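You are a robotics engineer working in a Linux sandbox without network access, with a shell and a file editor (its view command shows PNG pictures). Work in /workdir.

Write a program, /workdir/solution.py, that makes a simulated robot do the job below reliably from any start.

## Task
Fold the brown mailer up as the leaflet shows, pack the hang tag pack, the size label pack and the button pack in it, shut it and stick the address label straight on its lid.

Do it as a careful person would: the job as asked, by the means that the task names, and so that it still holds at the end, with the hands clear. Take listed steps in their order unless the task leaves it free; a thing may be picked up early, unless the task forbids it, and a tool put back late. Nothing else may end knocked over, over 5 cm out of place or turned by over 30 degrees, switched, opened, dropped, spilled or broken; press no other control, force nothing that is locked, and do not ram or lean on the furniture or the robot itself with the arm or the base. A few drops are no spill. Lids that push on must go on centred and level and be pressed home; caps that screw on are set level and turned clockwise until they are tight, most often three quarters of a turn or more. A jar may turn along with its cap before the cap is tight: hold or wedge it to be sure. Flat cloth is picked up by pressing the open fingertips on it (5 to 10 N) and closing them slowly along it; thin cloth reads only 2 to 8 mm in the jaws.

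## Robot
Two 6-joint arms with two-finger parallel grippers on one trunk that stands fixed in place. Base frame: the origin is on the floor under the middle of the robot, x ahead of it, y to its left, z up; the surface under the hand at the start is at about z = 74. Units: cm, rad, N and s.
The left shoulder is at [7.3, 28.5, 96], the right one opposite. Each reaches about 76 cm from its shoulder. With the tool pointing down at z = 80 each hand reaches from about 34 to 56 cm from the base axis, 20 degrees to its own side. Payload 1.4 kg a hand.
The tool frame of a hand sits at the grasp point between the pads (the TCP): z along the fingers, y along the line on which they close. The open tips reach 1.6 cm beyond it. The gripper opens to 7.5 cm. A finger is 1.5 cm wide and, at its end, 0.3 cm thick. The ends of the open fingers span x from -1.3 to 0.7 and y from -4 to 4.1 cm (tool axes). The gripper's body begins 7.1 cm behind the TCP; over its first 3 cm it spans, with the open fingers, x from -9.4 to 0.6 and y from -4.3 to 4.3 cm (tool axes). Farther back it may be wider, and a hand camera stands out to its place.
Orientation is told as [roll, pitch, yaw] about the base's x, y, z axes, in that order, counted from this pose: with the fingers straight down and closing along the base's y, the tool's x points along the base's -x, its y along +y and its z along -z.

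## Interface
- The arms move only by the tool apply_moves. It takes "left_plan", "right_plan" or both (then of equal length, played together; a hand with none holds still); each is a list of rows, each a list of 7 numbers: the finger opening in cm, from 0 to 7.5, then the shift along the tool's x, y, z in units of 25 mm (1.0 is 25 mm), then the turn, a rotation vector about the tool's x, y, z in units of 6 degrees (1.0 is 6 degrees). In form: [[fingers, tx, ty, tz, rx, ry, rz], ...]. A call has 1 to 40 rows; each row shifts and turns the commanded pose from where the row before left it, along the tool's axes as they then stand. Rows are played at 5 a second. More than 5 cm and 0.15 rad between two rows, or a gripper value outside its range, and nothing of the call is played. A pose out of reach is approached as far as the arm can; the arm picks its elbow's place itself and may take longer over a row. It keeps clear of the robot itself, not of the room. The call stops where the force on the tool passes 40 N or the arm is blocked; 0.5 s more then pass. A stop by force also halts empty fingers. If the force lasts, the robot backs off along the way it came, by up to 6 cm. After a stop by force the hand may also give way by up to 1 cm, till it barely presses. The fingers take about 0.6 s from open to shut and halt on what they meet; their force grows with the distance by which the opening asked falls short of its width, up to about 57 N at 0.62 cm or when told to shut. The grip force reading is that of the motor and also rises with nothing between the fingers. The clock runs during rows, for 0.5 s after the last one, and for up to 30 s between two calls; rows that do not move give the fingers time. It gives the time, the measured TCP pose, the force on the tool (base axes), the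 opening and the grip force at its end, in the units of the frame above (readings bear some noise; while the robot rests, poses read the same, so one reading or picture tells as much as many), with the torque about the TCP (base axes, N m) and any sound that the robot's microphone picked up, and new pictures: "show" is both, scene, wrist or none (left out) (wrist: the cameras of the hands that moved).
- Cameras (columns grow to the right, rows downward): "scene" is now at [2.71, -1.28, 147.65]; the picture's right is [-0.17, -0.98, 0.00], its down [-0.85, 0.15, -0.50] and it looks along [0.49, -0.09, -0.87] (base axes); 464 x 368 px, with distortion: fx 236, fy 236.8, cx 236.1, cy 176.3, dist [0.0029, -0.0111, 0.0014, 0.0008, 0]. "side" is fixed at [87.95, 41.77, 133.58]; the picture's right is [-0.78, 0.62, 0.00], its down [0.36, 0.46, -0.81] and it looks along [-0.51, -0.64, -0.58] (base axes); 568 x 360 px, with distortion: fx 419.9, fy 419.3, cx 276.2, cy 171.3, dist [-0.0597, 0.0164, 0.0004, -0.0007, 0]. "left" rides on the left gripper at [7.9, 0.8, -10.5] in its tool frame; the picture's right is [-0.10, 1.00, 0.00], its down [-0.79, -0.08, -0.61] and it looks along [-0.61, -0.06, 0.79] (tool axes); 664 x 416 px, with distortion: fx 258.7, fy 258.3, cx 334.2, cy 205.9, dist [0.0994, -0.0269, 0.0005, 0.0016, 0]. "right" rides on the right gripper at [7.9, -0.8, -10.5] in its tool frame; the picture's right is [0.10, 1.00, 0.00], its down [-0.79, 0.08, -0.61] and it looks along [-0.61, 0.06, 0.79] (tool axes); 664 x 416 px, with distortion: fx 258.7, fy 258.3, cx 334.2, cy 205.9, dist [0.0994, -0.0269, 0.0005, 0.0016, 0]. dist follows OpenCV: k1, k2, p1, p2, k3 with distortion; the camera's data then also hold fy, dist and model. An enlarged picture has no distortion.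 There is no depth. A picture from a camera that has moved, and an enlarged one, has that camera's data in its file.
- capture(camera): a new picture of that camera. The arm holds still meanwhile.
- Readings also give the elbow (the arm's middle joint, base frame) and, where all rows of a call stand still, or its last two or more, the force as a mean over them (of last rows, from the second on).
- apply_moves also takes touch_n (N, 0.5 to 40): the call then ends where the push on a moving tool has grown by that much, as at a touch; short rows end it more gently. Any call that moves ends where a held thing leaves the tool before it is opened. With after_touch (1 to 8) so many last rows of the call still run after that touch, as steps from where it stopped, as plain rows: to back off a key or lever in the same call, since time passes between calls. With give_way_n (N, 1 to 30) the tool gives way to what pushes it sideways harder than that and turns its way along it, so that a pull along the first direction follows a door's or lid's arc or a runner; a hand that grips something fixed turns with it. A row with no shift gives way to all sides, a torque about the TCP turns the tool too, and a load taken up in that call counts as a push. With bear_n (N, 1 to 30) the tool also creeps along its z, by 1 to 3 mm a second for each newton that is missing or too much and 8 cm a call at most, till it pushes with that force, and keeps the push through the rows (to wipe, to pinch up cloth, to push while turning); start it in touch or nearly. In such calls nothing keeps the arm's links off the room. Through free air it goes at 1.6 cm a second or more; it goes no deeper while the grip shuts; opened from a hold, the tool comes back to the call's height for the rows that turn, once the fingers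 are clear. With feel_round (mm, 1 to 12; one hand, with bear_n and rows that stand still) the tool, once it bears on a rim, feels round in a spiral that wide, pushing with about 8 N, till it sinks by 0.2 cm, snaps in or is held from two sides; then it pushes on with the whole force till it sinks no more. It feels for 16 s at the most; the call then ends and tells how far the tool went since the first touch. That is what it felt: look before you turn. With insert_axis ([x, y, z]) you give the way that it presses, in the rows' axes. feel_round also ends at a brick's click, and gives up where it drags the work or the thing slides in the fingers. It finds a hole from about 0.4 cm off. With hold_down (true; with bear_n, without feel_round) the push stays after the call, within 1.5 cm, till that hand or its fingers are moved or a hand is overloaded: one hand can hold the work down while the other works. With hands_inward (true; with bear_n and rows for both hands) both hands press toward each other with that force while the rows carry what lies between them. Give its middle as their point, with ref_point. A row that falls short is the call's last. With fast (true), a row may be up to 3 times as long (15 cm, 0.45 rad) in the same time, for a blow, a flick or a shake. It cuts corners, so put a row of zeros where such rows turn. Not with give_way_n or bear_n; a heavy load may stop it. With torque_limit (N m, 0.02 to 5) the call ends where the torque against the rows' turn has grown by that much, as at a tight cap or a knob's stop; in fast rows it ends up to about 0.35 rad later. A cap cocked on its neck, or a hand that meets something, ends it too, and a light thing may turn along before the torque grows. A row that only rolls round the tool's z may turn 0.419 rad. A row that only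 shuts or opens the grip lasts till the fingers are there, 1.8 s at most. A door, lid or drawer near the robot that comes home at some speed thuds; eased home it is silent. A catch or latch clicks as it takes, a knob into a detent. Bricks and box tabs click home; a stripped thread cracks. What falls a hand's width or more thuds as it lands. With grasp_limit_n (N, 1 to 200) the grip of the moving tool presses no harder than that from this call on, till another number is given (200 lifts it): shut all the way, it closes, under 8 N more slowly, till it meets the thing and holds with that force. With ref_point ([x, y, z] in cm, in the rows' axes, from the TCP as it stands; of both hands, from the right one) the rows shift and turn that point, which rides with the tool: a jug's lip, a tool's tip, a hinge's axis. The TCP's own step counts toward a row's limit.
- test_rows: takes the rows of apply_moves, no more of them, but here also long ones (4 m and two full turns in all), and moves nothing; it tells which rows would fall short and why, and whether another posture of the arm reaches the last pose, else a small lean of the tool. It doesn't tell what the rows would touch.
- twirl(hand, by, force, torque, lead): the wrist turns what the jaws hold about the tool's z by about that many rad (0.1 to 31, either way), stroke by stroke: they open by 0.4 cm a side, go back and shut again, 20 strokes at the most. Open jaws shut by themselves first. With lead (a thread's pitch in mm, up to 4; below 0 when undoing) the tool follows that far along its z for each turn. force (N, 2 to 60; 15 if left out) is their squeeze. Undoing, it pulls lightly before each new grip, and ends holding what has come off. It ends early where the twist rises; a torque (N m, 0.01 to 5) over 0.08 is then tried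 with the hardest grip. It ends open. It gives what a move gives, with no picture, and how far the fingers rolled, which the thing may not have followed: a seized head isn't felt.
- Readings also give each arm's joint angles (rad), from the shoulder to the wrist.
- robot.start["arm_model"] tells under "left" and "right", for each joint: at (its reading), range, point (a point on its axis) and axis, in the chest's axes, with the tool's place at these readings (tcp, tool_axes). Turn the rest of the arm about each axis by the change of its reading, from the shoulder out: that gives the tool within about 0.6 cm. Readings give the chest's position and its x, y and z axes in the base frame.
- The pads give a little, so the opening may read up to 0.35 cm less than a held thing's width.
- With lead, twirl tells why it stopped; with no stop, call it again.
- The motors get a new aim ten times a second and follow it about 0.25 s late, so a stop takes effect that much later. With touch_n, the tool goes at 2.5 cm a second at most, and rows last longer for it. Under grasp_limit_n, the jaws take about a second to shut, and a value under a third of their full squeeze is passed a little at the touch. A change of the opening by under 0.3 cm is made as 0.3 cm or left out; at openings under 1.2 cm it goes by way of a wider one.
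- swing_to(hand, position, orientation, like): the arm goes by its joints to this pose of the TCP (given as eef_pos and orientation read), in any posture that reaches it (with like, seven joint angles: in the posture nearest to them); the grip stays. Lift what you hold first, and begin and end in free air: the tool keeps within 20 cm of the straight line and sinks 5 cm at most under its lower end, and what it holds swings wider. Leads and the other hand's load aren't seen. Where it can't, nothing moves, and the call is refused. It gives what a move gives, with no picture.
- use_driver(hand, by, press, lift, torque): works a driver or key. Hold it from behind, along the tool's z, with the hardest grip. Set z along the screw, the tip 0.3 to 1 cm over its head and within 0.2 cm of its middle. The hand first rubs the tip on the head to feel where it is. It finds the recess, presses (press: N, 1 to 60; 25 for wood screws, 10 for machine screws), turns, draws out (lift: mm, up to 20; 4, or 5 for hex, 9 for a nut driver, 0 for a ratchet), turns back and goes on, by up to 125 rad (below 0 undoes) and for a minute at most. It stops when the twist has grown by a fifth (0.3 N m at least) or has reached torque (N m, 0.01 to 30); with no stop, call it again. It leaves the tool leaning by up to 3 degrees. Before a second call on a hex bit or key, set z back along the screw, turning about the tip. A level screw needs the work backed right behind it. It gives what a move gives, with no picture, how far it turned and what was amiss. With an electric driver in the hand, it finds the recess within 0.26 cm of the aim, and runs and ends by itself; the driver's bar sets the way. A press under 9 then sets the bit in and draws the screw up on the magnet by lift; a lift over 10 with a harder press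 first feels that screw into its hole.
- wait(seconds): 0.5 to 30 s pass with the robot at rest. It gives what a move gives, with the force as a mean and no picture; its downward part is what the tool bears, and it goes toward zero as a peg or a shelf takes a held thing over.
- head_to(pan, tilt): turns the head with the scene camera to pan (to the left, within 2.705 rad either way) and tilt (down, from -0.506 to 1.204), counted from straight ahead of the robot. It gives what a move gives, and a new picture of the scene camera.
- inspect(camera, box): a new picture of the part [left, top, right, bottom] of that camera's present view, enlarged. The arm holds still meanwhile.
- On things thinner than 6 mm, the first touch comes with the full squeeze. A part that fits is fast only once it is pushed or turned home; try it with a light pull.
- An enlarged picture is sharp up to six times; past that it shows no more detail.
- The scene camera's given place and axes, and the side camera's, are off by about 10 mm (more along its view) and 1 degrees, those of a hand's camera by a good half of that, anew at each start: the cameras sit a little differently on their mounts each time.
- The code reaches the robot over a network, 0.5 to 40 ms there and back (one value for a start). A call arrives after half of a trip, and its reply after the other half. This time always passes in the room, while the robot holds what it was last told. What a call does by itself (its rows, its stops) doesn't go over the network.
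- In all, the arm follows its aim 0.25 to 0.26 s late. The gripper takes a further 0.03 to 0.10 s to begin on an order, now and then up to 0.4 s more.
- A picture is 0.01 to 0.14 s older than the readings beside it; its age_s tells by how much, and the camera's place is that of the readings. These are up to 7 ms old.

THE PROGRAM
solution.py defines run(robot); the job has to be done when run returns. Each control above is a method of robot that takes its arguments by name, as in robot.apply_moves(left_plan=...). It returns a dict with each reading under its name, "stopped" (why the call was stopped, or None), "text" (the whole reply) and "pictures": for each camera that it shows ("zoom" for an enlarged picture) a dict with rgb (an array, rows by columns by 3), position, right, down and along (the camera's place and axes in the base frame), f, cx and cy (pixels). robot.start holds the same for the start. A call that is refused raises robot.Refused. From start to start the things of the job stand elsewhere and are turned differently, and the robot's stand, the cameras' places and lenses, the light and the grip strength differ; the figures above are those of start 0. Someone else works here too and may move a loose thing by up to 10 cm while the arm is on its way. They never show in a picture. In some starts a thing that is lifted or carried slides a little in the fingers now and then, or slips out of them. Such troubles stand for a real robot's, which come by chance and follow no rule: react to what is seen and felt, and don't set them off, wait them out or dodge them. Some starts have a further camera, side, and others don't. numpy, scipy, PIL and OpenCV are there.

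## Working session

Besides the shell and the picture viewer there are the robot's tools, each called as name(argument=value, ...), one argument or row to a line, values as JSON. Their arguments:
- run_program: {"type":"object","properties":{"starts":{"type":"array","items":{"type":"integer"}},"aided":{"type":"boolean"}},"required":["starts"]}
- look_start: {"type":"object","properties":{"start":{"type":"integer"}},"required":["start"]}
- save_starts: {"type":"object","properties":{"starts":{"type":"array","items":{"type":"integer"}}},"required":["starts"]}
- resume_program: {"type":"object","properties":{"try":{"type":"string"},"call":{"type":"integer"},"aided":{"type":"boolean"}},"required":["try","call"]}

Start 0 reads:
time_s: 0.0
left_eef_pos: [27.37, -0.22, 95.6]
left_orientation: [-0.002, -0.005, -0.003]
left_contact_force: [0.7, -0.6, 0.6]
left_wrist_torque: [-0.01, -0.03, -0.01]
left_grip_width: 7.49
left_grasp_force: 0.0
left_joint angles: [0.866, 0.489, 0.0, 1.309, 1.34, 1.574, 0.864]
left_elbow: [15.29, 18.98, 119.3]
right_eef_pos: [29.3, -26.5, 99.74]
right_orientation: [0.004, -0.002, -0.002]
right_contact_force: [0.0, -0.8, 0.4]
right_wrist_torque: [-0.01, -0.02, 0.0]
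right_grip_width: 7.49
right_grasp_force: 0.0
right_joint angles: [0.124, 0.024, 0.0, 1.73, 1.384, 1.567, 0.126]
right_elbow: [8.59, -29.71, 122.41]
chest position: [-0.0, 0.0, 96.0]
chest axes: [[1.0, 0.0, 0.0], [0.0, 1.0, 0.0], [0.0, 0.0, 1.0]]
head pan, tilt: [-0.173, 1.047]
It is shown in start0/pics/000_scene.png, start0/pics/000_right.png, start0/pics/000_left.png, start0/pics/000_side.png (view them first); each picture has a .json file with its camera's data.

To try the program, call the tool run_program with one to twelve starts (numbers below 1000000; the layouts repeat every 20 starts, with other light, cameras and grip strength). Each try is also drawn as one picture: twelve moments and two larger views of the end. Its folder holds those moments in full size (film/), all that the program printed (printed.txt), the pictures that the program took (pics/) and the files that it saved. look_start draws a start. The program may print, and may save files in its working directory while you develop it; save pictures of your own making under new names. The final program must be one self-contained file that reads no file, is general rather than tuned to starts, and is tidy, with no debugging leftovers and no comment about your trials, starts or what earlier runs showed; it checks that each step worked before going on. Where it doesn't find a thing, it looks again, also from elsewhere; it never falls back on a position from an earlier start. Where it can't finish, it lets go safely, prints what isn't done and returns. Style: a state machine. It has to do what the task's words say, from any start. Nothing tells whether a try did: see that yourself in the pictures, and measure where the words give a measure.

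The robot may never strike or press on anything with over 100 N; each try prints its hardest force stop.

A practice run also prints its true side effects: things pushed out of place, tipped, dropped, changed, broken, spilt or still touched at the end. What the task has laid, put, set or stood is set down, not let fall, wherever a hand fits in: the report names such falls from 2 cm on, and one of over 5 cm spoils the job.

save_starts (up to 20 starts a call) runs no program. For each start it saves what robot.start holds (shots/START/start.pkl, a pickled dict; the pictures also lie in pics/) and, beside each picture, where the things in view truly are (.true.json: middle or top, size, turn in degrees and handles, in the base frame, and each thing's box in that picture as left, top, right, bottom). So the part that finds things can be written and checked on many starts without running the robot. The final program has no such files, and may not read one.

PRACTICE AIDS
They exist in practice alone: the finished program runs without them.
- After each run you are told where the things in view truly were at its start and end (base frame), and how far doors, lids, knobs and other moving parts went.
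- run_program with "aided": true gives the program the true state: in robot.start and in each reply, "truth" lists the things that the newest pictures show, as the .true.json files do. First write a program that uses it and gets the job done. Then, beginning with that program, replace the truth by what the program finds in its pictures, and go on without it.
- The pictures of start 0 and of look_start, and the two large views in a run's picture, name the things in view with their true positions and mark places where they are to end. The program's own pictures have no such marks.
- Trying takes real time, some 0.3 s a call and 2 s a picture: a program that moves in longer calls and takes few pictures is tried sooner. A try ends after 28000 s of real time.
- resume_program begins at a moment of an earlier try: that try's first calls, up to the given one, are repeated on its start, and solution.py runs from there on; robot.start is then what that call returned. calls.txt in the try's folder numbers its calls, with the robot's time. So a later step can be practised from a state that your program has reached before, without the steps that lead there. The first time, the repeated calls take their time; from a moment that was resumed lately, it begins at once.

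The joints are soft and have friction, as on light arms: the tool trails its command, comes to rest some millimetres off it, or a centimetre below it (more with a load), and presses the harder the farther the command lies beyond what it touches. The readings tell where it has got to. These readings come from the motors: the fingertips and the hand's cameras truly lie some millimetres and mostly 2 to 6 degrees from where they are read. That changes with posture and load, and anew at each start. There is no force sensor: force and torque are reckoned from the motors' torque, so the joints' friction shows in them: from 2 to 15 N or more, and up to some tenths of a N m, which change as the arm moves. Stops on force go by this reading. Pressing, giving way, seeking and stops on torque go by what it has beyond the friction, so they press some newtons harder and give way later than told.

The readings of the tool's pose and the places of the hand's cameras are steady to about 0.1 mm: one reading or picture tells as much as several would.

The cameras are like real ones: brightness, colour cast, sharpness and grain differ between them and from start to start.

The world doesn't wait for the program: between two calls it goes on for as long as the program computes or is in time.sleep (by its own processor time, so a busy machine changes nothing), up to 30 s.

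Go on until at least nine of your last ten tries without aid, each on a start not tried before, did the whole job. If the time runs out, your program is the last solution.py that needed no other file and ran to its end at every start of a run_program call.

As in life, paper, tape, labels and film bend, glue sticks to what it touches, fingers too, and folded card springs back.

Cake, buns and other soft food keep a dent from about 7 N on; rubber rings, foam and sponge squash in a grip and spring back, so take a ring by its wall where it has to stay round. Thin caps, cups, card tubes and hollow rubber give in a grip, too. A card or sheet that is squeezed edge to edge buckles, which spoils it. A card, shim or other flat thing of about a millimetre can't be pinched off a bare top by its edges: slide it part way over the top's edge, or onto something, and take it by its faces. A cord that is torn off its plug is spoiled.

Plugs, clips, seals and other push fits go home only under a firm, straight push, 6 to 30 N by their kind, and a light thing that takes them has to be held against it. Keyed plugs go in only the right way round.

```bash
cd /workdir; ls -laR . | head -60; nproc; free -g; python3 -V; pip list 2>/dev/null
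```

```text
.:
total 16
drwxr-xr-x  4 agent agent 4096 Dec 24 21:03 .
drwxr-xr-x 22 root  root  4096 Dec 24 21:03 ..
drwxr-xr-x  2 agent agent 4096 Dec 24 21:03 pics
drwxr-xr-x  3 agent agent 4096 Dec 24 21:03 start0

./pics:
total 8
drwxr-xr-x 2 agent agent 4096 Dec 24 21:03 .
drwxr-xr-x 4 agent agent 4096 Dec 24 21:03 ..

./start0:
total 12
drwxr-xr-x 3 agent agent 4096 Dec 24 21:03 .
drwxr-xr-x 4 agent agent 4096 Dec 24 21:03 ..
drwxr-xr-x 2 agent agent 4096 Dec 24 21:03 pics

./start0/pics:
total 1356
drwxr-xr-x 2 agent agent   4096 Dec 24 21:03 .
drwxr-xr-x 3 agent agent   4096 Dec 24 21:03 ..
-rw-r--r-- 1 agent agent    273 Jan  1  1970 000_left.json
-rw-r--r-- 1 agent agent 408984 Jan  1  1970 000_left.png
-rw-r--r-- 1 agent agent    273 Jan  1  1970 000_right.json
-rw-r--r-- 1 agent agent 323647 Jan  1  1970 000_right.png
-rw-r--r-- 1 agent agent    273 Jan  1  1970 000_scene.json
-rw-r--r-- 1 agent agent 265981 Jan  1  1970 000_scene.png
-rw-r--r-- 1 agent agent    275 Jan  1  1970 000_side.json
-rw-r--r-- 1 agent agent 358757 Jan  1  1970 000_side.png
2
               total        used        free      shared  buff/cache   available
Mem:               3           0           3           0           0           3
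Swap:              0           0           0
Python 3.13.15
```

View /workdir/start0/pics/000_scene.png

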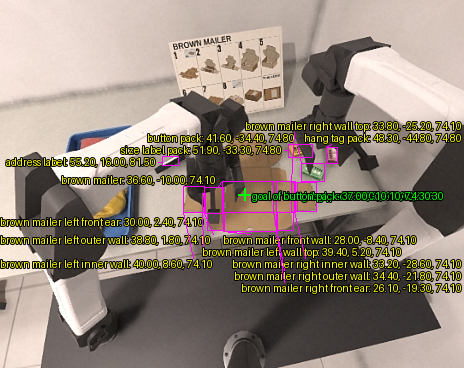

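View /workdir/start0/pics/000_side.png

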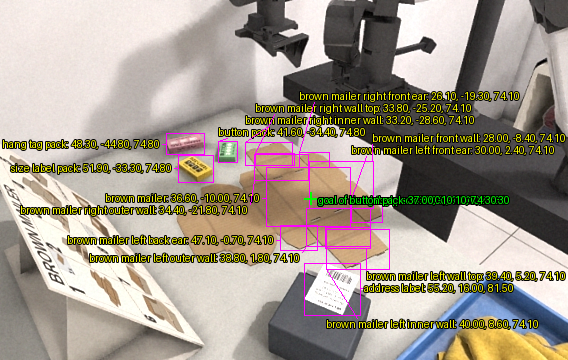

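View /workdir/start0/pics/000_left.png

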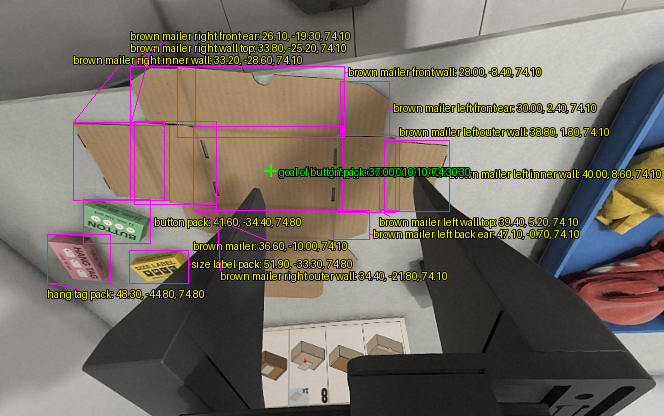

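View /workdir/start0/pics/000_right.png

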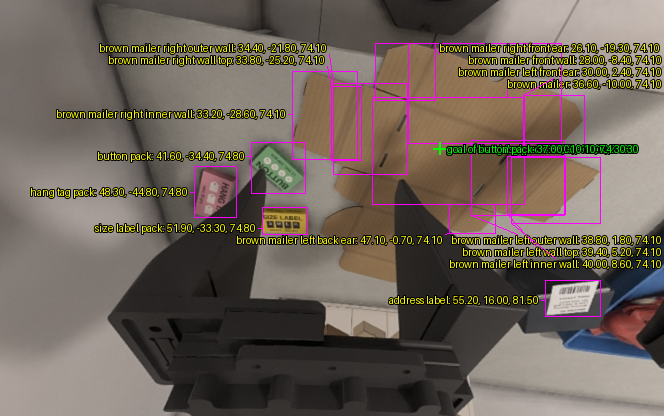

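save_starts(
  starts=[0,1,2,3,4,5,6,7,8,9,10,11,12,13,14,15,16,17,18,19],
)

```text
shots/0: start.pkl, pics/000_scene.true.json, pics/000_right.true.json, pics/000_left.true.json, pics/000_side.true.json
shots/1: start.pkl, pics/000_scene.true.json, pics/000_right.true.json, pics/000_left.true.json, pics/000_side.true.json
shots/2: start.pkl, pics/000_scene.true.json, pics/000_right.true.json, pics/000_left.true.json, pics/000_side.true.json
shots/3: start.pkl, pics/000_scene.true.json, pics/000_right.true.json, pics/000_left.true.json, pics/000_side.true.json
shots/4: start.pkl, pics/000_scene.true.json, pics/000_right.true.json, pics/000_left.true.json, pics/000_side.true.json
shots/5: start.pkl, pics/000_scene.true.json, pics/000_right.true.json, pics/000_left.true.json, pics/000_side.true.json
shots/6: start.pkl, pics/000_scene.true.json, pics/000_right.true.json, pics/000_left.true.json, pics/000_side.true.json
shots/7: start.pkl, pics/000_scene.true.json, pics/000_right.true.json, pics/000_left.true.json, pics/000_side.true.json
shots/8: start.pkl, pics/000_scene.true.json, pics/000_right.true.json, pics/000_left.true.json, pics/000_side.true.json
shots/9: start.pkl, pics/000_scene.true.json, pics/000_right.true.json, pics/000_left.true.json, pics/000_side.true.json
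shots/10: start.pkl, pics/000_scene.true.json, pics/000_right.true.json, pics/000_left.true.json, pics/000_side.true.json
shots/11: start.pkl, pics/000_scene.true.json, pics/000_right.true.json, pics/000_left.true.json, pics/000_side.true.json
shots/12: start.pkl, pics/000_scene.true.json, pics/000_right.true.json, pics/000_left.true.json, pics/000_side.true.json
shots/13: start.pkl, pics/000_scene.true.json, pics/000_right.true.json, pics/000_left.true.json, pics/000_side.true.json
shots/14: start.pkl, pics/000_scene.true.json, pics/000_right.true.json, pics/000_left.true.json, pics/000_side.true.json
shots/15: start.pkl, pics/000_scene.true.json, pics/000_right.true.json, pics/000_left.true.json, pics/000_side.true.json
shots/16: start.pkl, pics/000_scene.true.json, pics/000_right.true.json, pics/000_left.true.json, pics/000_side.true.json
shots/17: start.pkl, pics/000_scene.true.json, pics/000_right.true.json, pics/000_left.true.json, pics/000_side.true.json
shots/18: start.pkl, pics/000_scene.true.json, pics/000_right.true.json, pics/000_left.true.json, pics/000_side.true.json
shots/19: start.pkl, pics/000_scene.true.json, pics/000_right.true.json, pics/000_left.true.json, pics/000_side.true.json
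```

```bash
cd /workdir; ls -R shots | head -40; cat start0/pics/*.json; python3 -c "
import numpy, scipy, cv2, PIL; print(numpy.__version__, scipy.__version__, cv2.__version__, PIL.__version__)
try:
  import matplotlib; print('mpl')
except Exception as e: print(e)
try:
  import mujoco; print('mj')
except Exception as e: print(e)
"
```

```text
shots:
0
1
10
11
12
13
14
15
16
17
18
19
2
3
4
5
6
7
8
9

shots/0:
pics
start.pkl

shots/0/pics:
000_left.json
000_left.png
000_left.true.json
000_right.json
000_right.png
000_right.true.json
000_scene.json
000_scene.png
000_scene.true.json
000_side.json
000_side.png
000_side.true.json

{"position": [19.34, 0.57, 106.0], "right": [0.1002, 0.995, -0.0001], "down": [0.7835, -0.0789, 0.6164], "along": [0.6133, -0.0618, -0.7874], "f": 258.7, "cx": 334.2, "cy": 205.9, "fy": 258.3, "dist": [0.0994, -0.0269, 0.0005, 0.0016, 0], "model": "radial", "age_s": 0.047}{"position": [21.35, -27.31, 110.23], "right": [-0.095, 0.9955, 0.0033], "down": [0.7855, 0.0729, 0.6146], "along": [0.6115, 0.061, -0.7889], "f": 258.7, "cx": 334.2, "cy": 205.9, "fy": 258.3, "dist": [0.0994, -0.0269, 0.0005, 0.0016, 0], "model": "radial", "age_s": 0.014}{"position": [2.71, -1.28, 147.65], "right": [-0.1724, -0.985, 0.0], "down": [-0.8527, 0.1492, -0.5007], "along": [0.4932, -0.0863, -0.8656], "f": 236.0, "cx": 236.1, "cy": 176.3, "fy": 236.8, "dist": [0.0029, -0.0111, 0.0014, 0.0008, 0], "model": "radial", "age_s": 0.032}{"position": [87.95, 41.77, 133.58], "right": [-0.7824, 0.6228, 0.0], "down": [0.3623, 0.4552, -0.8133], "along": [-0.5065, -0.6364, -0.5818], "f": 419.9, "cx": 276.2, "cy": 171.3, "fy": 419.3, "dist": [-0.0597, 0.0164, 0.0004, -0.0007, 0], "model": "radial", "age_s": 0.016}2.3.5 1.16.1 4.12.0 12.3.0
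No module named 'matplotlib'
mj
```

```bash
cd /workdir; cat shots/0/pics/000_scene.true.json; echo; cat shots/0/pics/000_right.true.json; echo; python3 -c "
import pickle
s=pickle.load(open('shots/0/start.pkl','rb'))
for k,v in s.items():
    if k=='pictures':
        for c,p in v.items(): print(c,{a:(b if a!='rgb' else b.shape) for a,b in p.items()})
    else: print(k,repr(v))
"
```

```text
{"time_s": 0.0, "things": [{"name": "brown mailer", "centre": [36.6, -10.0, 74.1], "size": [17.6, 11.3, 0.3], "yaw": -100.0, "tilt": 0, "foot_top_z": [74.0, 74.3], "box": [222, 181, 276, 212]}, {"name": "hang tag pack", "centre": [48.3, -44.8, 74.8], "size": [9.0, 4.5, 1.7], "yaw": -17.0, "tilt": 0, "foot_top_z": [74.0, 75.7], "box": [326, 147, 337, 163]}, {"name": "brown mailer inside", "top": [37.0, -10.1, 74.3], "size": [13.2, 8.6], "yaw": -100.0}, {"name": "size label pack", "centre": [51.9, -33.3, 74.8], "size": [8.0, 4.5, 1.7], "yaw": 96.0, "tilt": 0, "foot_top_z": [74.0, 75.7], "box": [288, 144, 312, 157]}, {"name": "button pack", "centre": [41.6, -34.4, 74.8], "size": [7.0, 4.2, 1.7], "yaw": -129.0, "tilt": 0, "foot_top_z": [74.0, 75.7], "box": [301, 163, 324, 181]}, {"name": "address label", "centre": [55.2, 16.0, 81.5], "size": [6.0, 8.0, 0.0], "yaw": -66.0, "tilt": 0, "foot_top_z": [81.5, 81.6], "box": [162, 156, 178, 165]}, {"name": "brown mailer left front ear", "centre": [30.0, 2.4, 74.1], "handles": [[30.8, 4.2, 74.1]], "moves": "turns", "axis": [0.98, -0.18, 0.0], "pivot": [29.4, -0.1, 74.1], "now": -0.0, "shut_open": [90.0, 0.0], "box": [207, 213, 224, 230]}, {"name": "brown mailer front wall", "centre": [28.0, -8.4, 74.1], "moves": "turns", "axis": [0.18, 0.98, 0.0], "pivot": [31.0, -9.0, 74.1], "now": 0.0, "shut_open": [90.0, 0.0], "box": [223, 212, 277, 231]},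 {"name": "brown mailer left outer wall", "centre": [38.8, 1.8, 74.1], "moves": "turns", "axis": [0.98, -0.18, 0.0], "pivot": [38.2, -1.3, 74.1], "now": -0.0, "shut_open": [90.0, 0.0], "box": [204, 187, 223, 213]}, {"name": "brown mailer left wall top", "centre": [39.4, 5.2, 74.1], "moves": "turns", "axis": [0.98, -0.18, 0.0], "pivot": [39.3, 4.9, 74.1], "now": 0.0, "shut_open": [90.0, 0.0], "box": [202, 193, 205, 212]}, {"name": "brown mailer right inner wall", "centre": [33.2, -28.6, 74.1], "handles": [[32.8, -30.9, 74.1]], "moves": "turns", "axis": [-0.98, 0.18, 0.0], "pivot": [33.8, -25.6, 74.1], "now": 0.0, "shut_open": [90.0, 0.0], "box": [294, 182, 316, 211]}, {"name": "brown mailer right wall top", "centre": [33.8, -25.2, 74.1], "moves": "turns", "axis": [-0.98, 0.18, 0.0], "pivot": [33.9, -24.9, 74.1], "now": 0.0, "shut_open": [90.0, 0.0], "box": [291, 182, 297, 211]}, {"name": "brown mailer left inner wall", "centre": [40.0, 8.6, 74.1], "handles": [[40.4, 10.9, 74.1]], "moves": "turns", "axis": [0.98, -0.18, 0.0], "pivot": [39.4, 5.5, 74.1], "now": 0.0, "shut_open": [90.0, 0.0], "box": [183, 186, 204, 212]}, {"name": "brown mailer right outer wall", "centre": [34.4, -21.8, 74.1], "moves": "turns", "axis": [-0.98, 0.18, 0.0], "pivot": [35.0, -18.7, 74.1], "now": -0.0, "shut_open": [90.0, 0.0], "box": [273, 181, 295, 212]}, {"name": "brown mailer right front ear", "centre": [26.1, -19.3, 74.1], "handles": [[26.1, -21.2, 74.1]], "moves": "turns", "axis": [-0.98, 0.18, 0.0], "pivot": [26.3, -16.8, 74.1], "now": -0.0, "shut_open": [90.0, 0.0], "box": [276, 212, 293, 230]}, {"name": "brown mailer left back ear", "centre": [47.1, -0.7, 74.1], "handles": [[47.1, 1.2, 74.1]], "moves": "turns", "axis": [0.98, -0.18, 0.0], "pivot": [46.9, -3.3, 74.1], "now": 0.0, "shut_open":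 [90.0, 0.0]}]}
{"time_s": 0.0, "things": [{"name": "brown mailer", "centre": [36.6, -10.0, 74.1], "size": [17.6, 11.3, 0.3], "yaw": -100.0, "tilt": 0, "foot_top_z": [74.0, 74.3], "box": [372, 97, 524, 204]}, {"name": "hang tag pack", "centre": [48.3, -44.8, 74.8], "size": [9.0, 4.5, 1.7], "yaw": -17.0, "tilt": 0, "foot_top_z": [74.0, 75.7], "box": [194, 166, 236, 217]}, {"name": "brown mailer inside", "top": [37.0, -10.1, 74.3], "size": [13.2, 8.6], "yaw": -100.0}, {"name": "size label pack", "centre": [51.9, -33.3, 74.8], "size": [8.0, 4.5, 1.7], "yaw": 96.0, "tilt": 0, "foot_top_z": [74.0, 75.7], "box": [262, 207, 307, 234]}, {"name": "button pack", "centre": [41.6, -34.4, 74.8], "size": [7.0, 4.2, 1.7], "yaw": -129.0, "tilt": 0, "foot_top_z": [74.0, 75.7], "box": [251, 142, 305, 193]}, {"name": "address label", "centre": [55.2, 16.0, 81.5], "size": [6.0, 8.0, 0.0], "yaw": -66.0, "tilt": 0, "foot_top_z": [81.5, 81.6], "box": [545, 280, 600, 316]}, {"name": "brown mailer left front ear", "centre": [30.0, 2.4, 74.1], "handles": [[30.8, 4.2, 74.1]], "moves": "turns", "axis": [0.98, -0.18, 0.0], "pivot": [29.4, -0.1, 74.1], "now": -0.0, "shut_open": [90.0, 0.0], "box": [523, 95, 584, 149]}, {"name": "brown mailer front wall", "centre": [28.0, -8.4, 74.1], "moves": "turns", "axis": [0.18, 0.98, 0.0], "pivot": [31.0, -9.0, 74.1], "now": 0.0, "shut_open": [90.0, 0.0], "box": [408, 43, 561, 143]}, {"name": "brown mailer left outer wall", "centre": [38.8, 1.8, 74.1], "moves": "turns", "axis": [0.98, -0.18, 0.0], "pivot": [38.2, -1.3, 74.1], "now": -0.0, "shut_open": [90.0, 0.0], "box": [471, 140, 564, 215]}, {"name": "brown mailer left wall top", "centre": [39.4, 5.2, 74.1], "moves": "turns", "axis": [0.98, -0.18, 0.0], "pivot": [39.3, 4.9, 74.1], "now": 0.0, "shut_open": [90.0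, 0.0], "box": [507, 156, 565, 214]}, {"name": "brown mailer right inner wall", "centre": [33.2, -28.6, 74.1], "handles": [[32.8, -30.9, 74.1]], "moves": "turns", "axis": [-0.98, 0.18, 0.0], "pivot": [33.8, -25.6, 74.1], "now": 0.0, "shut_open": [90.0, 0.0], "box": [292, 71, 357, 159]}, {"name": "brown mailer right wall top", "centre": [33.8, -25.2, 74.1], "moves": "turns", "axis": [-0.98, 0.18, 0.0], "pivot": [33.9, -24.9, 74.1], "now": 0.0, "shut_open": [90.0, 0.0], "box": [331, 86, 361, 160]}, {"name": "brown mailer left inner wall", "centre": [40.0, 8.6, 74.1], "handles": [[40.4, 10.9, 74.1]], "moves": "turns", "axis": [0.98, -0.18, 0.0], "pivot": [39.4, 5.5, 74.1], "now": 0.0, "shut_open": [90.0, 0.0], "box": [511, 157, 600, 223]}, {"name": "brown mailer right outer wall", "centre": [34.4, -21.8, 74.1], "moves": "turns", "axis": [-0.98, 0.18, 0.0], "pivot": [35.0, -18.7, 74.1], "now": -0.0, "shut_open": [90.0, 0.0], "box": [333, 83, 407, 174]}, {"name": "brown mailer right front ear", "centre": [26.1, -19.3, 74.1], "handles": [[26.1, -21.2, 74.1]], "moves": "turns", "axis": [-0.98, 0.18, 0.0], "pivot": [26.3, -16.8, 74.1], "now": -0.0, "shut_open": [90.0, 0.0], "box": [375, 43, 435, 100]}, {"name": "brown mailer left back ear", "centre": [47.1, -0.7, 74.1], "handles": [[47.1, 1.2, 74.1]], "moves": "turns", "axis": [0.98, -0.18, 0.0], "pivot": [46.9, -3.3, 74.1], "now": 0.0, "shut_open": [90.0, 0.0], "box": [449, 204, 495, 233]}]}
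stopped None
text 'time_s: 0.0\nleft_eef_pos: [27.37, -0.22, 95.6]\nleft_orientation: [-0.002, -0.005, -0.003]\nleft_contact_force: [0.7, -0.6, 0.6]\nleft_wrist_torque: [-0.01, -0.03, -0.01]\nleft_grip_width: 7.49\nleft_grasp_force: 0.0\nleft_joint angles: [0.866, 0.489, 0.0, 1.309, 1.34, 1.574, 0.864]\nleft_elbow: [15.29, 18.98, 119.3]\nright_eef_pos: [29.3, -26.5, 99.74]\nright_orientation: [0.004, -0.002, -0.002]\nright_contact_force: [0.0, -0.8, 0.4]\nright_wrist_torque: [-0.01, -0.02, 0.0]\nright_grip_width: 7.49\nright_grasp_force: 0.0\nright_joint angles: [0.124, 0.024, 0.0, 1.73, 1.384, 1.567, 0.126]\nright_elbow: [8.59, -29.71, 122.41]\nchest position: [-0.0, 0.0, 96.0]\nchest axes: [[1.0, 0.0, 0.0], [0.0, 1.0, 0.0], [0.0, 0.0, 1.0]]\nhead pan, tilt: [-0.173, 1.047]'
time_s 0.0
left_eef_pos [27.37, -0.22, 95.6]
left_orientation [-0.002, -0.005, -0.003]
left_contact_force [0.7, -0.6, 0.6]
left_wrist_torque [-0.01, -0.03, -0.01]
left_grip_width 7.49
left_grasp_force 0.0
left_joint angles [0.866, 0.489, 0.0, 1.309, 1.34, 1.574, 0.864]
left_elbow [15.29, 18.98, 119.3]
right_eef_pos [29.3, -26.5, 99.74]
right_orientation [0.004, -0.002, -0.002]
right_contact_force [0.0, -0.8, 0.4]
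right_wrist_torque [-0.01, -0.02, 0.0]
right_grip_width 7.49
right_grasp_force 0.0
right_joint angles [0.124, 0.024, 0.0, 1.73, 1.384, 1.567, 0.126]
right_elbow [8.59, -29.71, 122.41]
chest position [-0.0, 0.0, 96.0]
chest axes [[1.0, 0.0, 0.0], [0.0, 1.0, 0.0], [0.0, 0.0, 1.0]]
head pan, tilt [-0.173, 1.047]
scene {'position': array([  2.71,  -1.28, 147.65]), 'right': array([-0.1724, -0.985 ,  0.    ]), 'down': array([-0.8527,  0.1492, -0.5007]), 'along': array([ 0.4932, -0.0863, -0.8656]), 'f': 236.0, 'cx': 236.1, 'cy': 176.3, 'fy': 236.8, 'dist': array([ 0.0029, -0.0111,  0.0014,  0.0008,  0.    ]), 'model': 'radial', 'age_s': 0.032, 'rgb': (368, 464, 3)}
right {'position': array([ 21.35, -27.31, 110.23]), 'right': array([-0.095 ,  0.9955,  0.0033]), 'down': array([0.7855, 0.0729, 0.6146]), 'along': array([ 0.6115,  0.061 , -0.7889]), 'f': 258.7, 'cx': 334.2, 'cy': 205.9, 'fy': 258.3, 'dist': array([ 0.0994, -0.0269,  0.0005,  0.0016,  0.    ]), 'model': 'radial', 'age_s': 0.014, 'rgb': (416, 664, 3)}
left {'position': array([ 19.34,   0.57, 106.  ]), 'right': array([ 1.002e-01,  9.950e-01, -1.000e-04]), 'down': array([ 0.7835, -0.0789,  0.6164]), 'along': array([ 0.6133, -0.0618, -0.7874]), 'f': 258.7, 'cx': 334.2, 'cy': 205.9, 'fy': 258.3, 'dist': array([ 0.0994, -0.0269,  0.0005,  0.0016,  0.    ]), 'model': 'radial', 'age_s': 0.047, 'rgb': (416, 664, 3)}
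side {'position': array([ 87.95,  41.77, 133.58]), 'right': array([-0.7824,  0.6228,  0.    ]), 'down': array([ 0.3623,  0.4552, -0.8133]), 'along': array([-0.5065, -0.6364, -0.5818]), 'f': 419.9, 'cx': 276.2, 'cy': 171.3, 'fy': 419.3, 'dist': array([-0.0597,  0.0164,  0.0004, -0.0007,  0.    ]), 'model': 'radial', 'age_s': 0.016, 'rgb': (360, 568, 3)}
arm_model {'left': {'at': [0.86586, 0.48834, 0.0, 1.30865, 1.34059, 1.57376, 0.86324], 'range': [[-2.58309, 3.01942], [-1.53589, 2.05949], [0.0, 0.0], [0.03491, 3.05433], [-1.53589, 1.53589], [0.03491, 3.10669], [-2.05949, 2.05949]], 'point': [[6.0, 30.0, -4.09], [7.29, 28.48, 0.0], [7.29, 28.48, 0.0], [15.32, 19.04, 23.31], [31.66, -0.17, 23.67], [34.25, -3.2, 16.28], [31.7, -0.19, 12.74]], 'axis': [[0.0, 0.0, -1.0], [0.7616, 0.648, 0.0], [0.0, 0.0, 0.0], [0.7616, 0.648, 0.0], [0.7616, 0.648, 0.0], [0.648, -0.7616, 0.004], [-0.0048, 0.0012, 1.0]], 'slides': [False, False, False, False, False, False, False], 'tcp': [27.37, -0.2, -0.38], 'tool_axes': [[-1.0, 0.0026, -0.0048], [0.0026, 1.0, -0.0012], [0.0048, -0.0012, -1.0]]}, 'right': {'at': [0.12392, 0.02496, 0.0, 1.73014, 1.38352, 1.568, 0.12636], 'range': [[-2.58309, 3.01942], [-1.53589, 2.05949], [0.0, 0.0], [0.03491, 3.05433], [-1.53589, 1.53589], [0.03491, 3.10669], [-2.05949, 2.05949]], 'point': [[6.0, -30.0, -4.09], [7.98, -29.75, 0.0], [7.98, -29.75, 0.0], [8.64, -29.67, 26.39], [33.63, -26.56, 27.8], [37.57, -26.07, 20.41], [33.66, -26.54, 16.87]], 'axis': [[0.0, 0.0, 1.0], [-0.1236, 0.9923, 0.0], [0.0, 0.0, 0.0], [-0.1236, 0.9923, 0.0], [-0.1236, 0.9923, 0.0], [-0.9923, -0.1236, -0.0029], [0.0025, 0.0031, -1.0]], 'slides': [False, False, False, False, False, False, False], 'tcp': [29.29, -26.49, 3.76], 'tool_axes': [[-1.0, 0.0024, -0.0025], [0.0024, 1.0, 0.0031],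 [0.0025, 0.0031, -1.0]]}}
```

```bash
cd /workdir; mkdir -p v; python3 -c "
import cv2,numpy as np
for k in range(2):
  ims=[cv2.imread(f'shots/{i}/pics/000_scene.png') for i in range(k*10,k*10+10)]
  print([i.shape for i in ims])
  ims=[cv2.resize(i,(464,368)) for i in ims]+[np.zeros((368,464,3),np.uint8)]*2
  cv2.imwrite(f'v/sc{k}.png',np.vstack([np.hstack(ims[r*4:r*4+4]) for r in range(3)]))
"
```

```text
[(368, 464, 3), (368, 464, 3), (368, 464, 3), (368, 464, 3), (368, 464, 3), (368, 464, 3), (368, 464, 3), (368, 464, 3), (368, 464, 3), (368, 464, 3)]
[(368, 464, 3), (368, 464, 3), (368, 464, 3), (368, 464, 3), (368, 464, 3), (368, 464, 3), (368, 464, 3), (368, 464, 3), (368, 464, 3), (368, 464, 3)]
```

View /workdir/v/sc0.png

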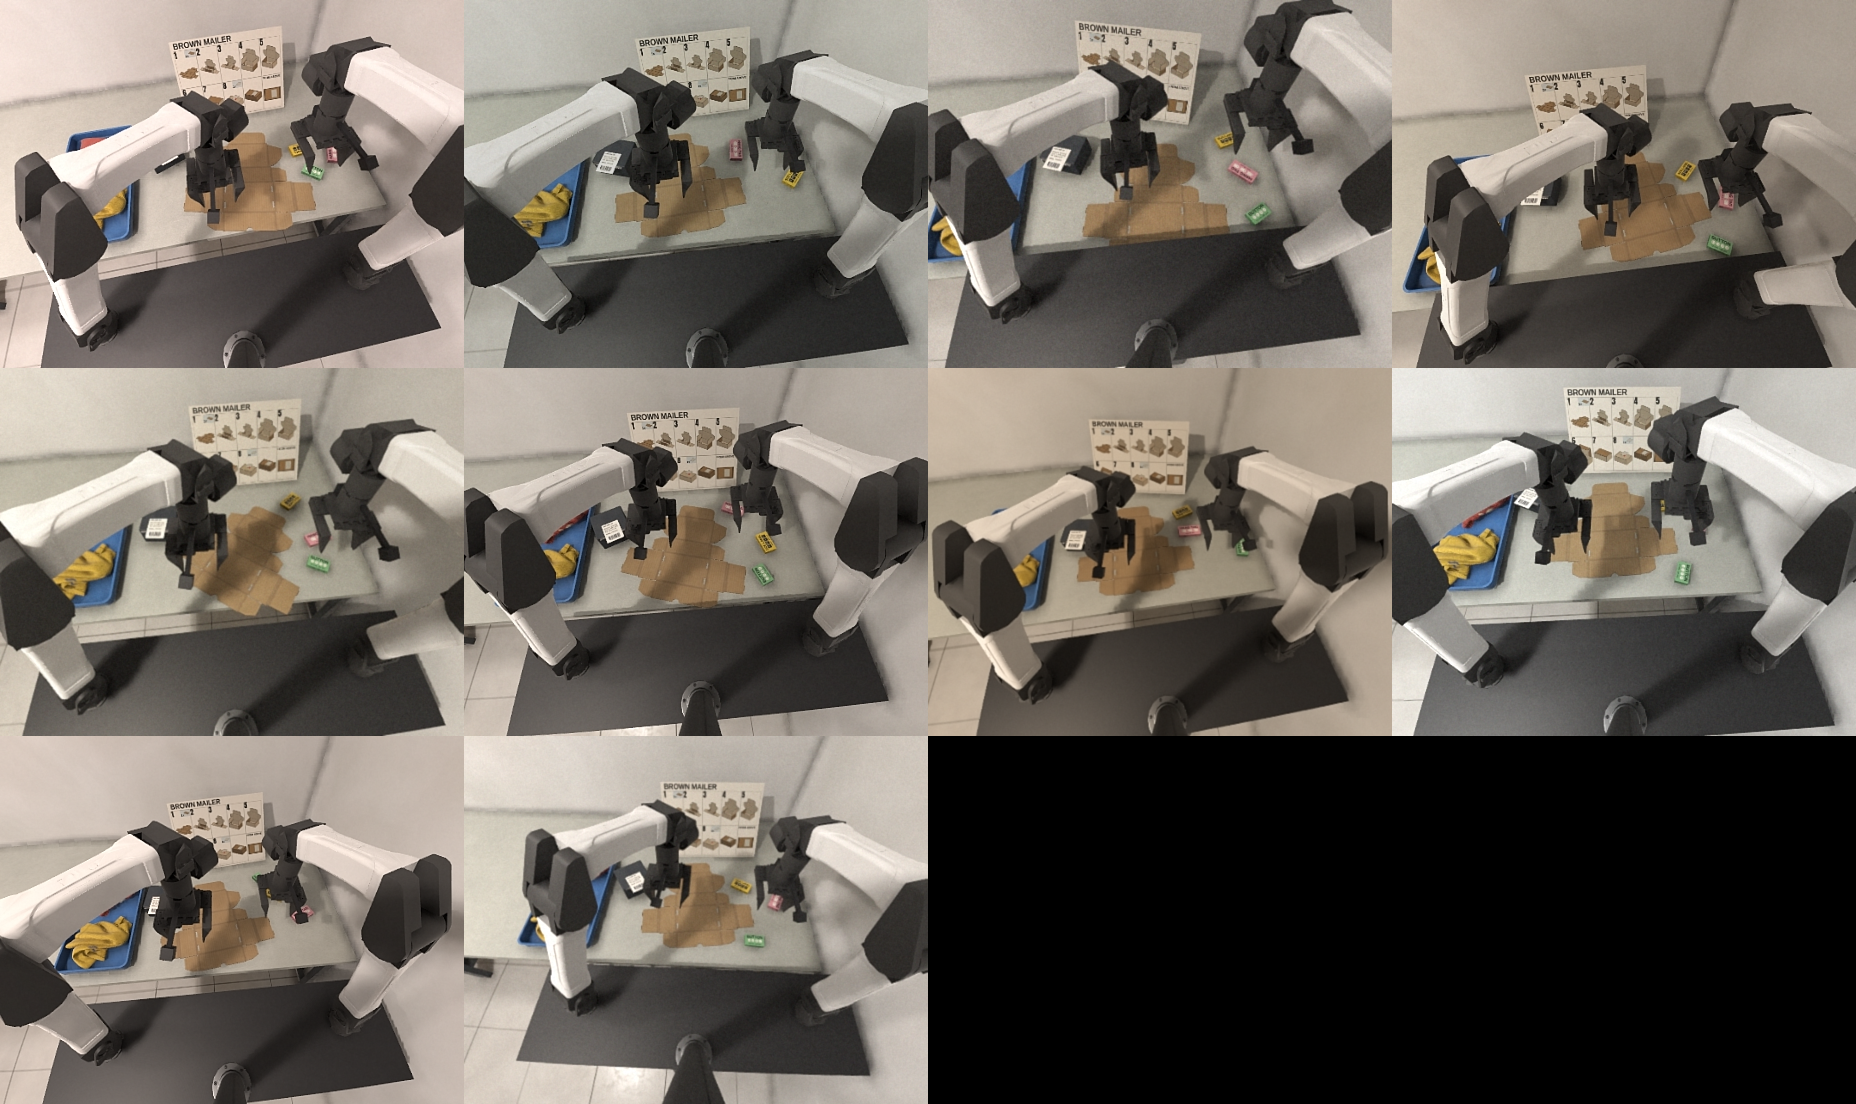

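View /workdir/v/sc1.png

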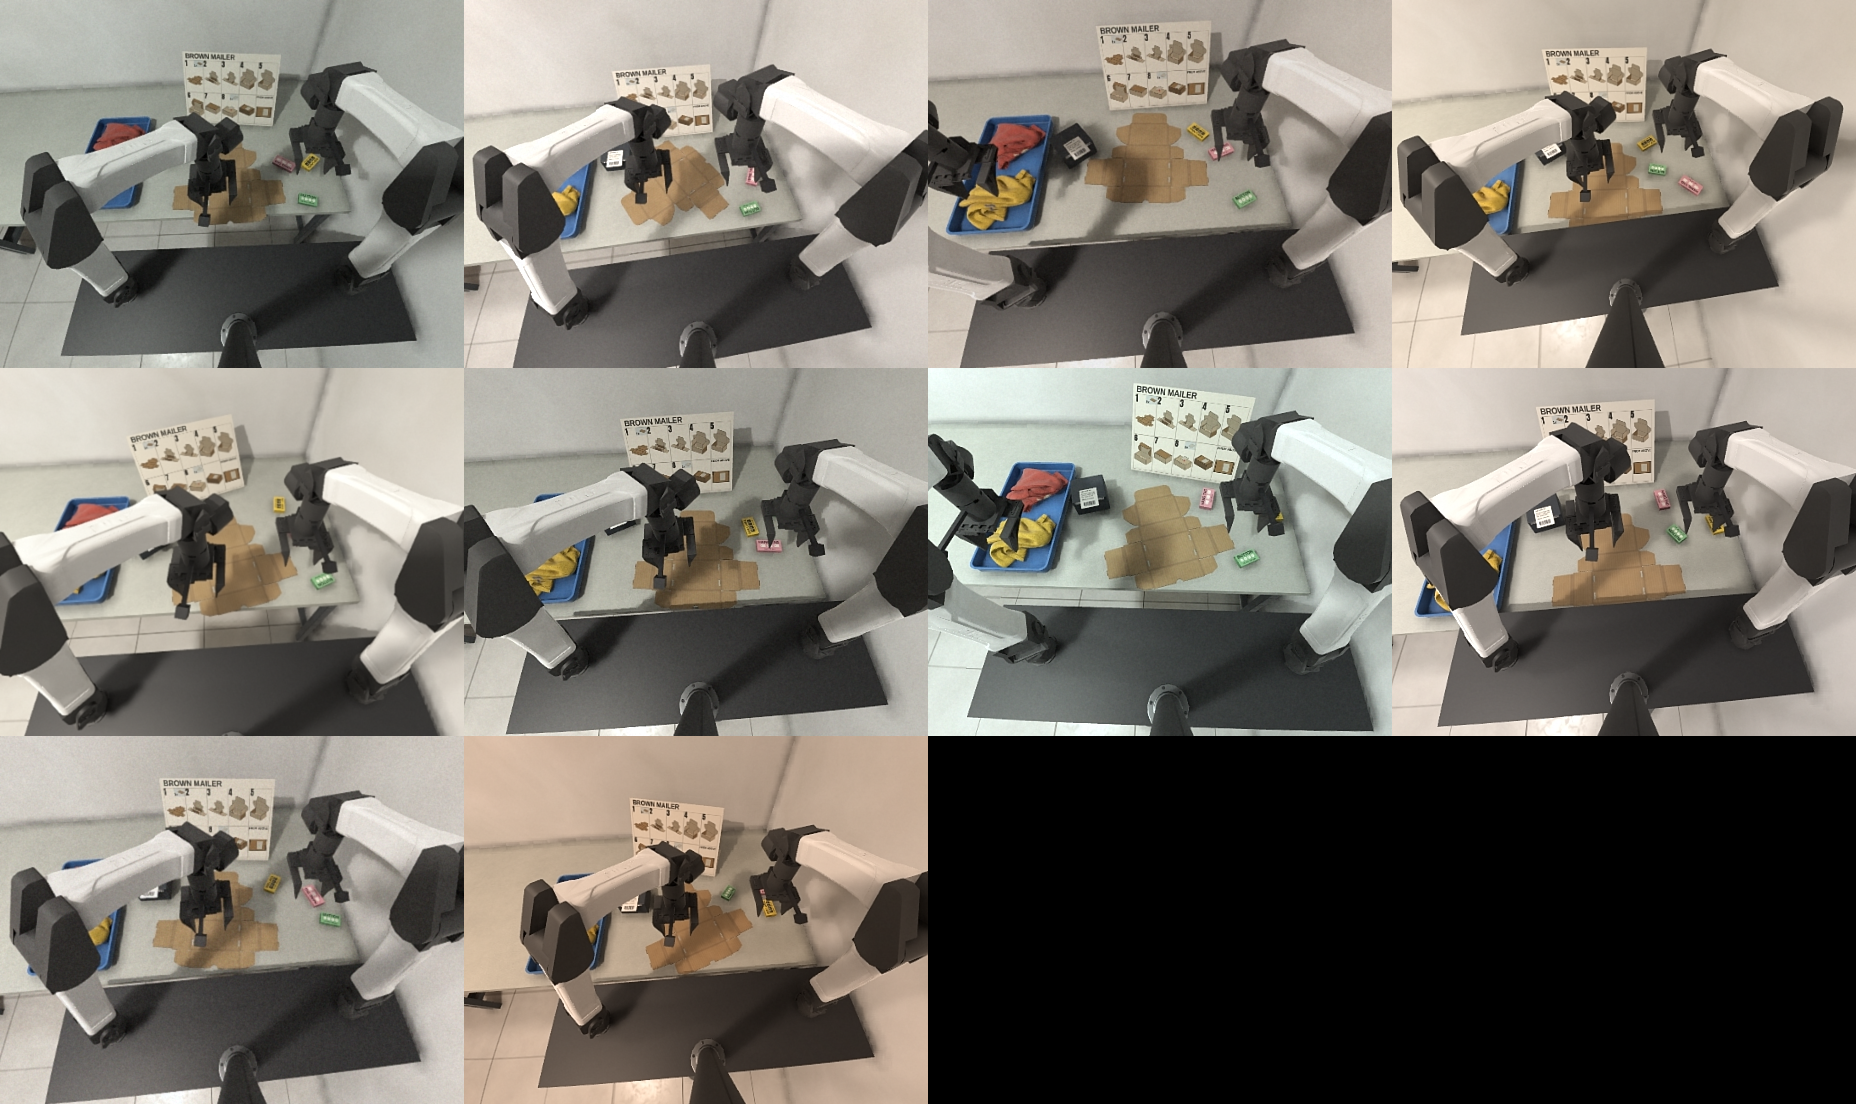

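```bash
cd /workdir; cat > tab.py <<'E'
import json,pickle,glob
for i in range(20):
    T={}
    for f in glob.glob(f'shots/{i}/pics/*.true.json'):
        for t in json.load(open(f))['things']: T[t['name']]=t
    s=pickle.load(open(f'shots/{i}/start.pkl','rb'))
    o=f'{i:2d} '
    for n in ['brown mailer','hang tag pack','size label pack','button pack','address label']:
        t=T.get(n)
        o+= f"| {t['centre']} {t['yaw']:.0f} " if t else '| - '
    print(o, T['brown mailer']['size'], [T[n]['size'] for n in ['hang tag pack','size label pack','button pack'] if n in T] if i<3 else '', list(s['pictures']) if len(s['pictures'])<4 else '')
    if i in(12,): print(sorted(T))
E
python3 tab.py
cat > solution.py <<'E'
import numpy as np
from PIL import Image
def run(robot):
    r=robot.head_to(pan=-0.1,tilt=0.8)
    Image.fromarray(r['pictures']['scene']['rgb']).save('a.png')
    print(r['text'])
    r=robot.head_to(pan=robot.start['head pan, tilt'][0],tilt=robot.start['head pan, tilt'][1])
    x0,y0,x1,y1=165,15,290,115
    robot.inspect(camera='scene',box=[x0,y0,x1,y1])
    for bx in [(170,25,232,72),(225,20,287,67),(175,68,237,115),(225,62,287,109)]:
        r=robot.inspect(camera='scene',box=list(bx))
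        print(r['text'], r['pictures']['zoom']['rgb'].shape)
    robot.inspect(camera='scene',box=[145,100,305,220])
    robot.inspect(camera='scene',box=[115,115,185,175])
E
```

```text
 0 | [36.6, -10.0, 74.1] -100 | [48.3, -44.8, 74.8] -17 | [51.9, -33.3, 74.8] 96 | [41.6, -34.4, 74.8] -129 | [55.2, 16.0, 81.5] -66  [17.6, 11.3, 0.3] [[9.0, 4.5, 1.7], [8.0, 4.5, 1.7], [7.0, 4.2, 1.7]] 
 1 | [36.6, 4.3, 74.1] -87 | [54.5, -18.2, 74.8] 172 | [40.6, -36.2, 74.8] -42 | [58.3, -32.1, 74.8] 170 | [49.5, 27.3, 81.5] -107  [17.6, 11.3, 0.3] [[9.0, 4.5, 1.7], [8.0, 4.5, 1.7], [7.0, 4.2, 1.7]] 
 2 | [25.5, -2.3, 74.1] -96 | [39.0, -32.9, 74.8] 47 | [52.4, -30.7, 74.8] -74 | [24.0, -33.9, 74.8] -62 | [46.4, 27.2, 81.5] -109  [17.6, 11.3, 0.3] [[9.0, 4.5, 1.7], [8.0, 4.5, 1.7], [7.0, 4.2, 1.7]] 
 3 | [34.1, -11.2, 74.1] -82 | [38.6, -40.7, 74.8] 157 | [51.0, -29.2, 74.8] -43 | [22.4, -32.6, 74.8] -121 | [43.8, 24.6, 81.5] -97  [17.6, 11.3, 0.3]  
 4 | [38.0, -3.7, 74.1] -127 | [46.7, -35.3, 74.8] -75 | [64.9, -29.2, 74.8] 131 | [36.4, -32.3, 74.8] -118 | [52.1, 21.1, 81.5] -96  [17.6, 11.3, 0.3]  
 5 | [33.2, 3.2, 74.1] -105 | [57.9, -18.5, 74.8] -118 | [41.3, -28.3, 74.8] 16 | [28.8, -24.4, 74.8] 23 | [46.8, 27.4, 81.5] -67  [17.6, 11.3, 0.3]  
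 6 | [42.5, 4.9, 74.1] -91 | [53.8, -18.3, 74.8] -93 | [64.3, -17.3, 74.8] 109 | [42.9, -37.3, 74.8] -13 | [51.5, 26.0, 81.5] -100  [17.6, 11.3, 0.3]  
 7 | [44.1, 2.3, 74.1] -88 | [51.4, -30.1, 74.8] -30 | [59.5, -17.1, 74.8] -83 | [31.9, -20.0, 74.8] 162 | [60.1, 31.6, 81.5] -116  [17.6, 11.3, 0.3]  
 8 | [39.3, 2.0, 74.1] -83 | [46.1, -33.8, 74.8] -62 | [57.6, -24.2, 74.8] -120 | [67.1, -19.1, 74.8] 32 | [51.5, 24.6, 81.5] -96  [17.6, 11.3, 0.3]  
 9 | [39.2, 0.7, 74.1] -84 | [48.7, -31.8, 74.8] 155 | [55.3, -17.5, 74.8] -117 | [30.2, -20.9, 74.8] -93 | [50.1, 25.4, 81.5] -56  [17.6, 11.3, 0.3]  
10 | [38.8, 2.1, 74.1] -89 | [52.0, -21.9, 74.8] 55 | [52.2, -33.2, 74.8] 134 | [34.8, -28.5, 74.8] -106 | [56.8, 24.7, 81.5] -63  [17.6, 11.3, 0.3]  
11 | [51.0, -2.3, 74.1] 30 | [46.2, -30.6, 74.8] -24 | [64.8, -24.6, 74.8] -66 | [31.5, -25.2, 74.8] 102 | [58.3, 26.5, 81.5] -90  [17.6, 11.3, 0.3]  
12 | [43.3, 2.2, 74.1] -95 | [50.1, -26.4, 74.8] -69 | [59.8, -18.9, 74.8] 42 | [30.1, -30.5, 74.8] -67 | [50.5, 25.9, 81.5] -54  [17.6, 11.3, 0.3]  
['address label', 'brown mailer', 'brown mailer front wall', 'brown mailer inside', 'brown mailer left inner wall', 'brown mailer right back ear', 'brown mailer right front ear', 'brown mailer right inner wall', 'brown mailer right outer wall', 'brown mailer right wall top', 'button pack', 'hang tag pack', 'label feeder', 'shirt tray', 'size label pack', 'yellow t-shirt']
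13 | [26.7, 4.0, 74.1] -95 | [29.6, -31.1, 74.8] 45 | [52.3, -17.0, 74.8] 117 | [38.4, -19.0, 74.8] 73 | [50.3, 24.2, 81.5] -60  [17.6, 11.3, 0.3]  
14 | [41.5, -3.3, 74.1] -79 | [57.6, -28.7, 74.8] -165 | [74.4, -24.7, 74.8] 171 | [37.8, -33.5, 74.8] 111 | [54.2, 25.5, 81.5] -53  [17.6, 11.3, 0.3]  
15 | [31.3, -1.1, 74.1] -94 | [40.5, -29.0, 74.8] -95 | [49.7, -23.5, 74.8] 9 | [56.5, -35.0, 74.8] 73 | [52.9, 27.6, 81.5] -66  [17.6, 11.3, 0.3]  
16 | [38.9, 0.1, 74.1] -74 | [60.8, -13.8, 74.8] -13 | [53.7, -36.6, 74.8] -85 | [36.2, -25.5, 74.8] -64 | [54.8, 28.9, 81.5] -74  [17.6, 11.3, 0.3]  
17 | [25.3, 1.1, 74.1] -89 | [59.2, -18.5, 74.8] -172 | [46.0, -37.0, 74.8] 10 | [42.9, -21.6, 74.8] 34 | [49.9, 25.8, 81.5] -75  [17.6, 11.3, 0.3]  
18 | [33.7, 3.9, 74.1] -97 | [46.3, -34.6, 74.8] 18 | [53.3, -19.7, 74.8] -31 | [35.5, -38.2, 74.8] -109 | [50.9, 26.5, 81.5] -91  [17.6, 11.3, 0.3]  
19 | [34.7, -0.9, 74.1] -70 | [54.9, -34.7, 74.8] 83 | [45.6, -31.8, 74.8] 4 | [55.1, -15.5, 74.8] 143 | [49.0, 27.0, 81.5] -93  [17.6, 11.3, 0.3]  
```

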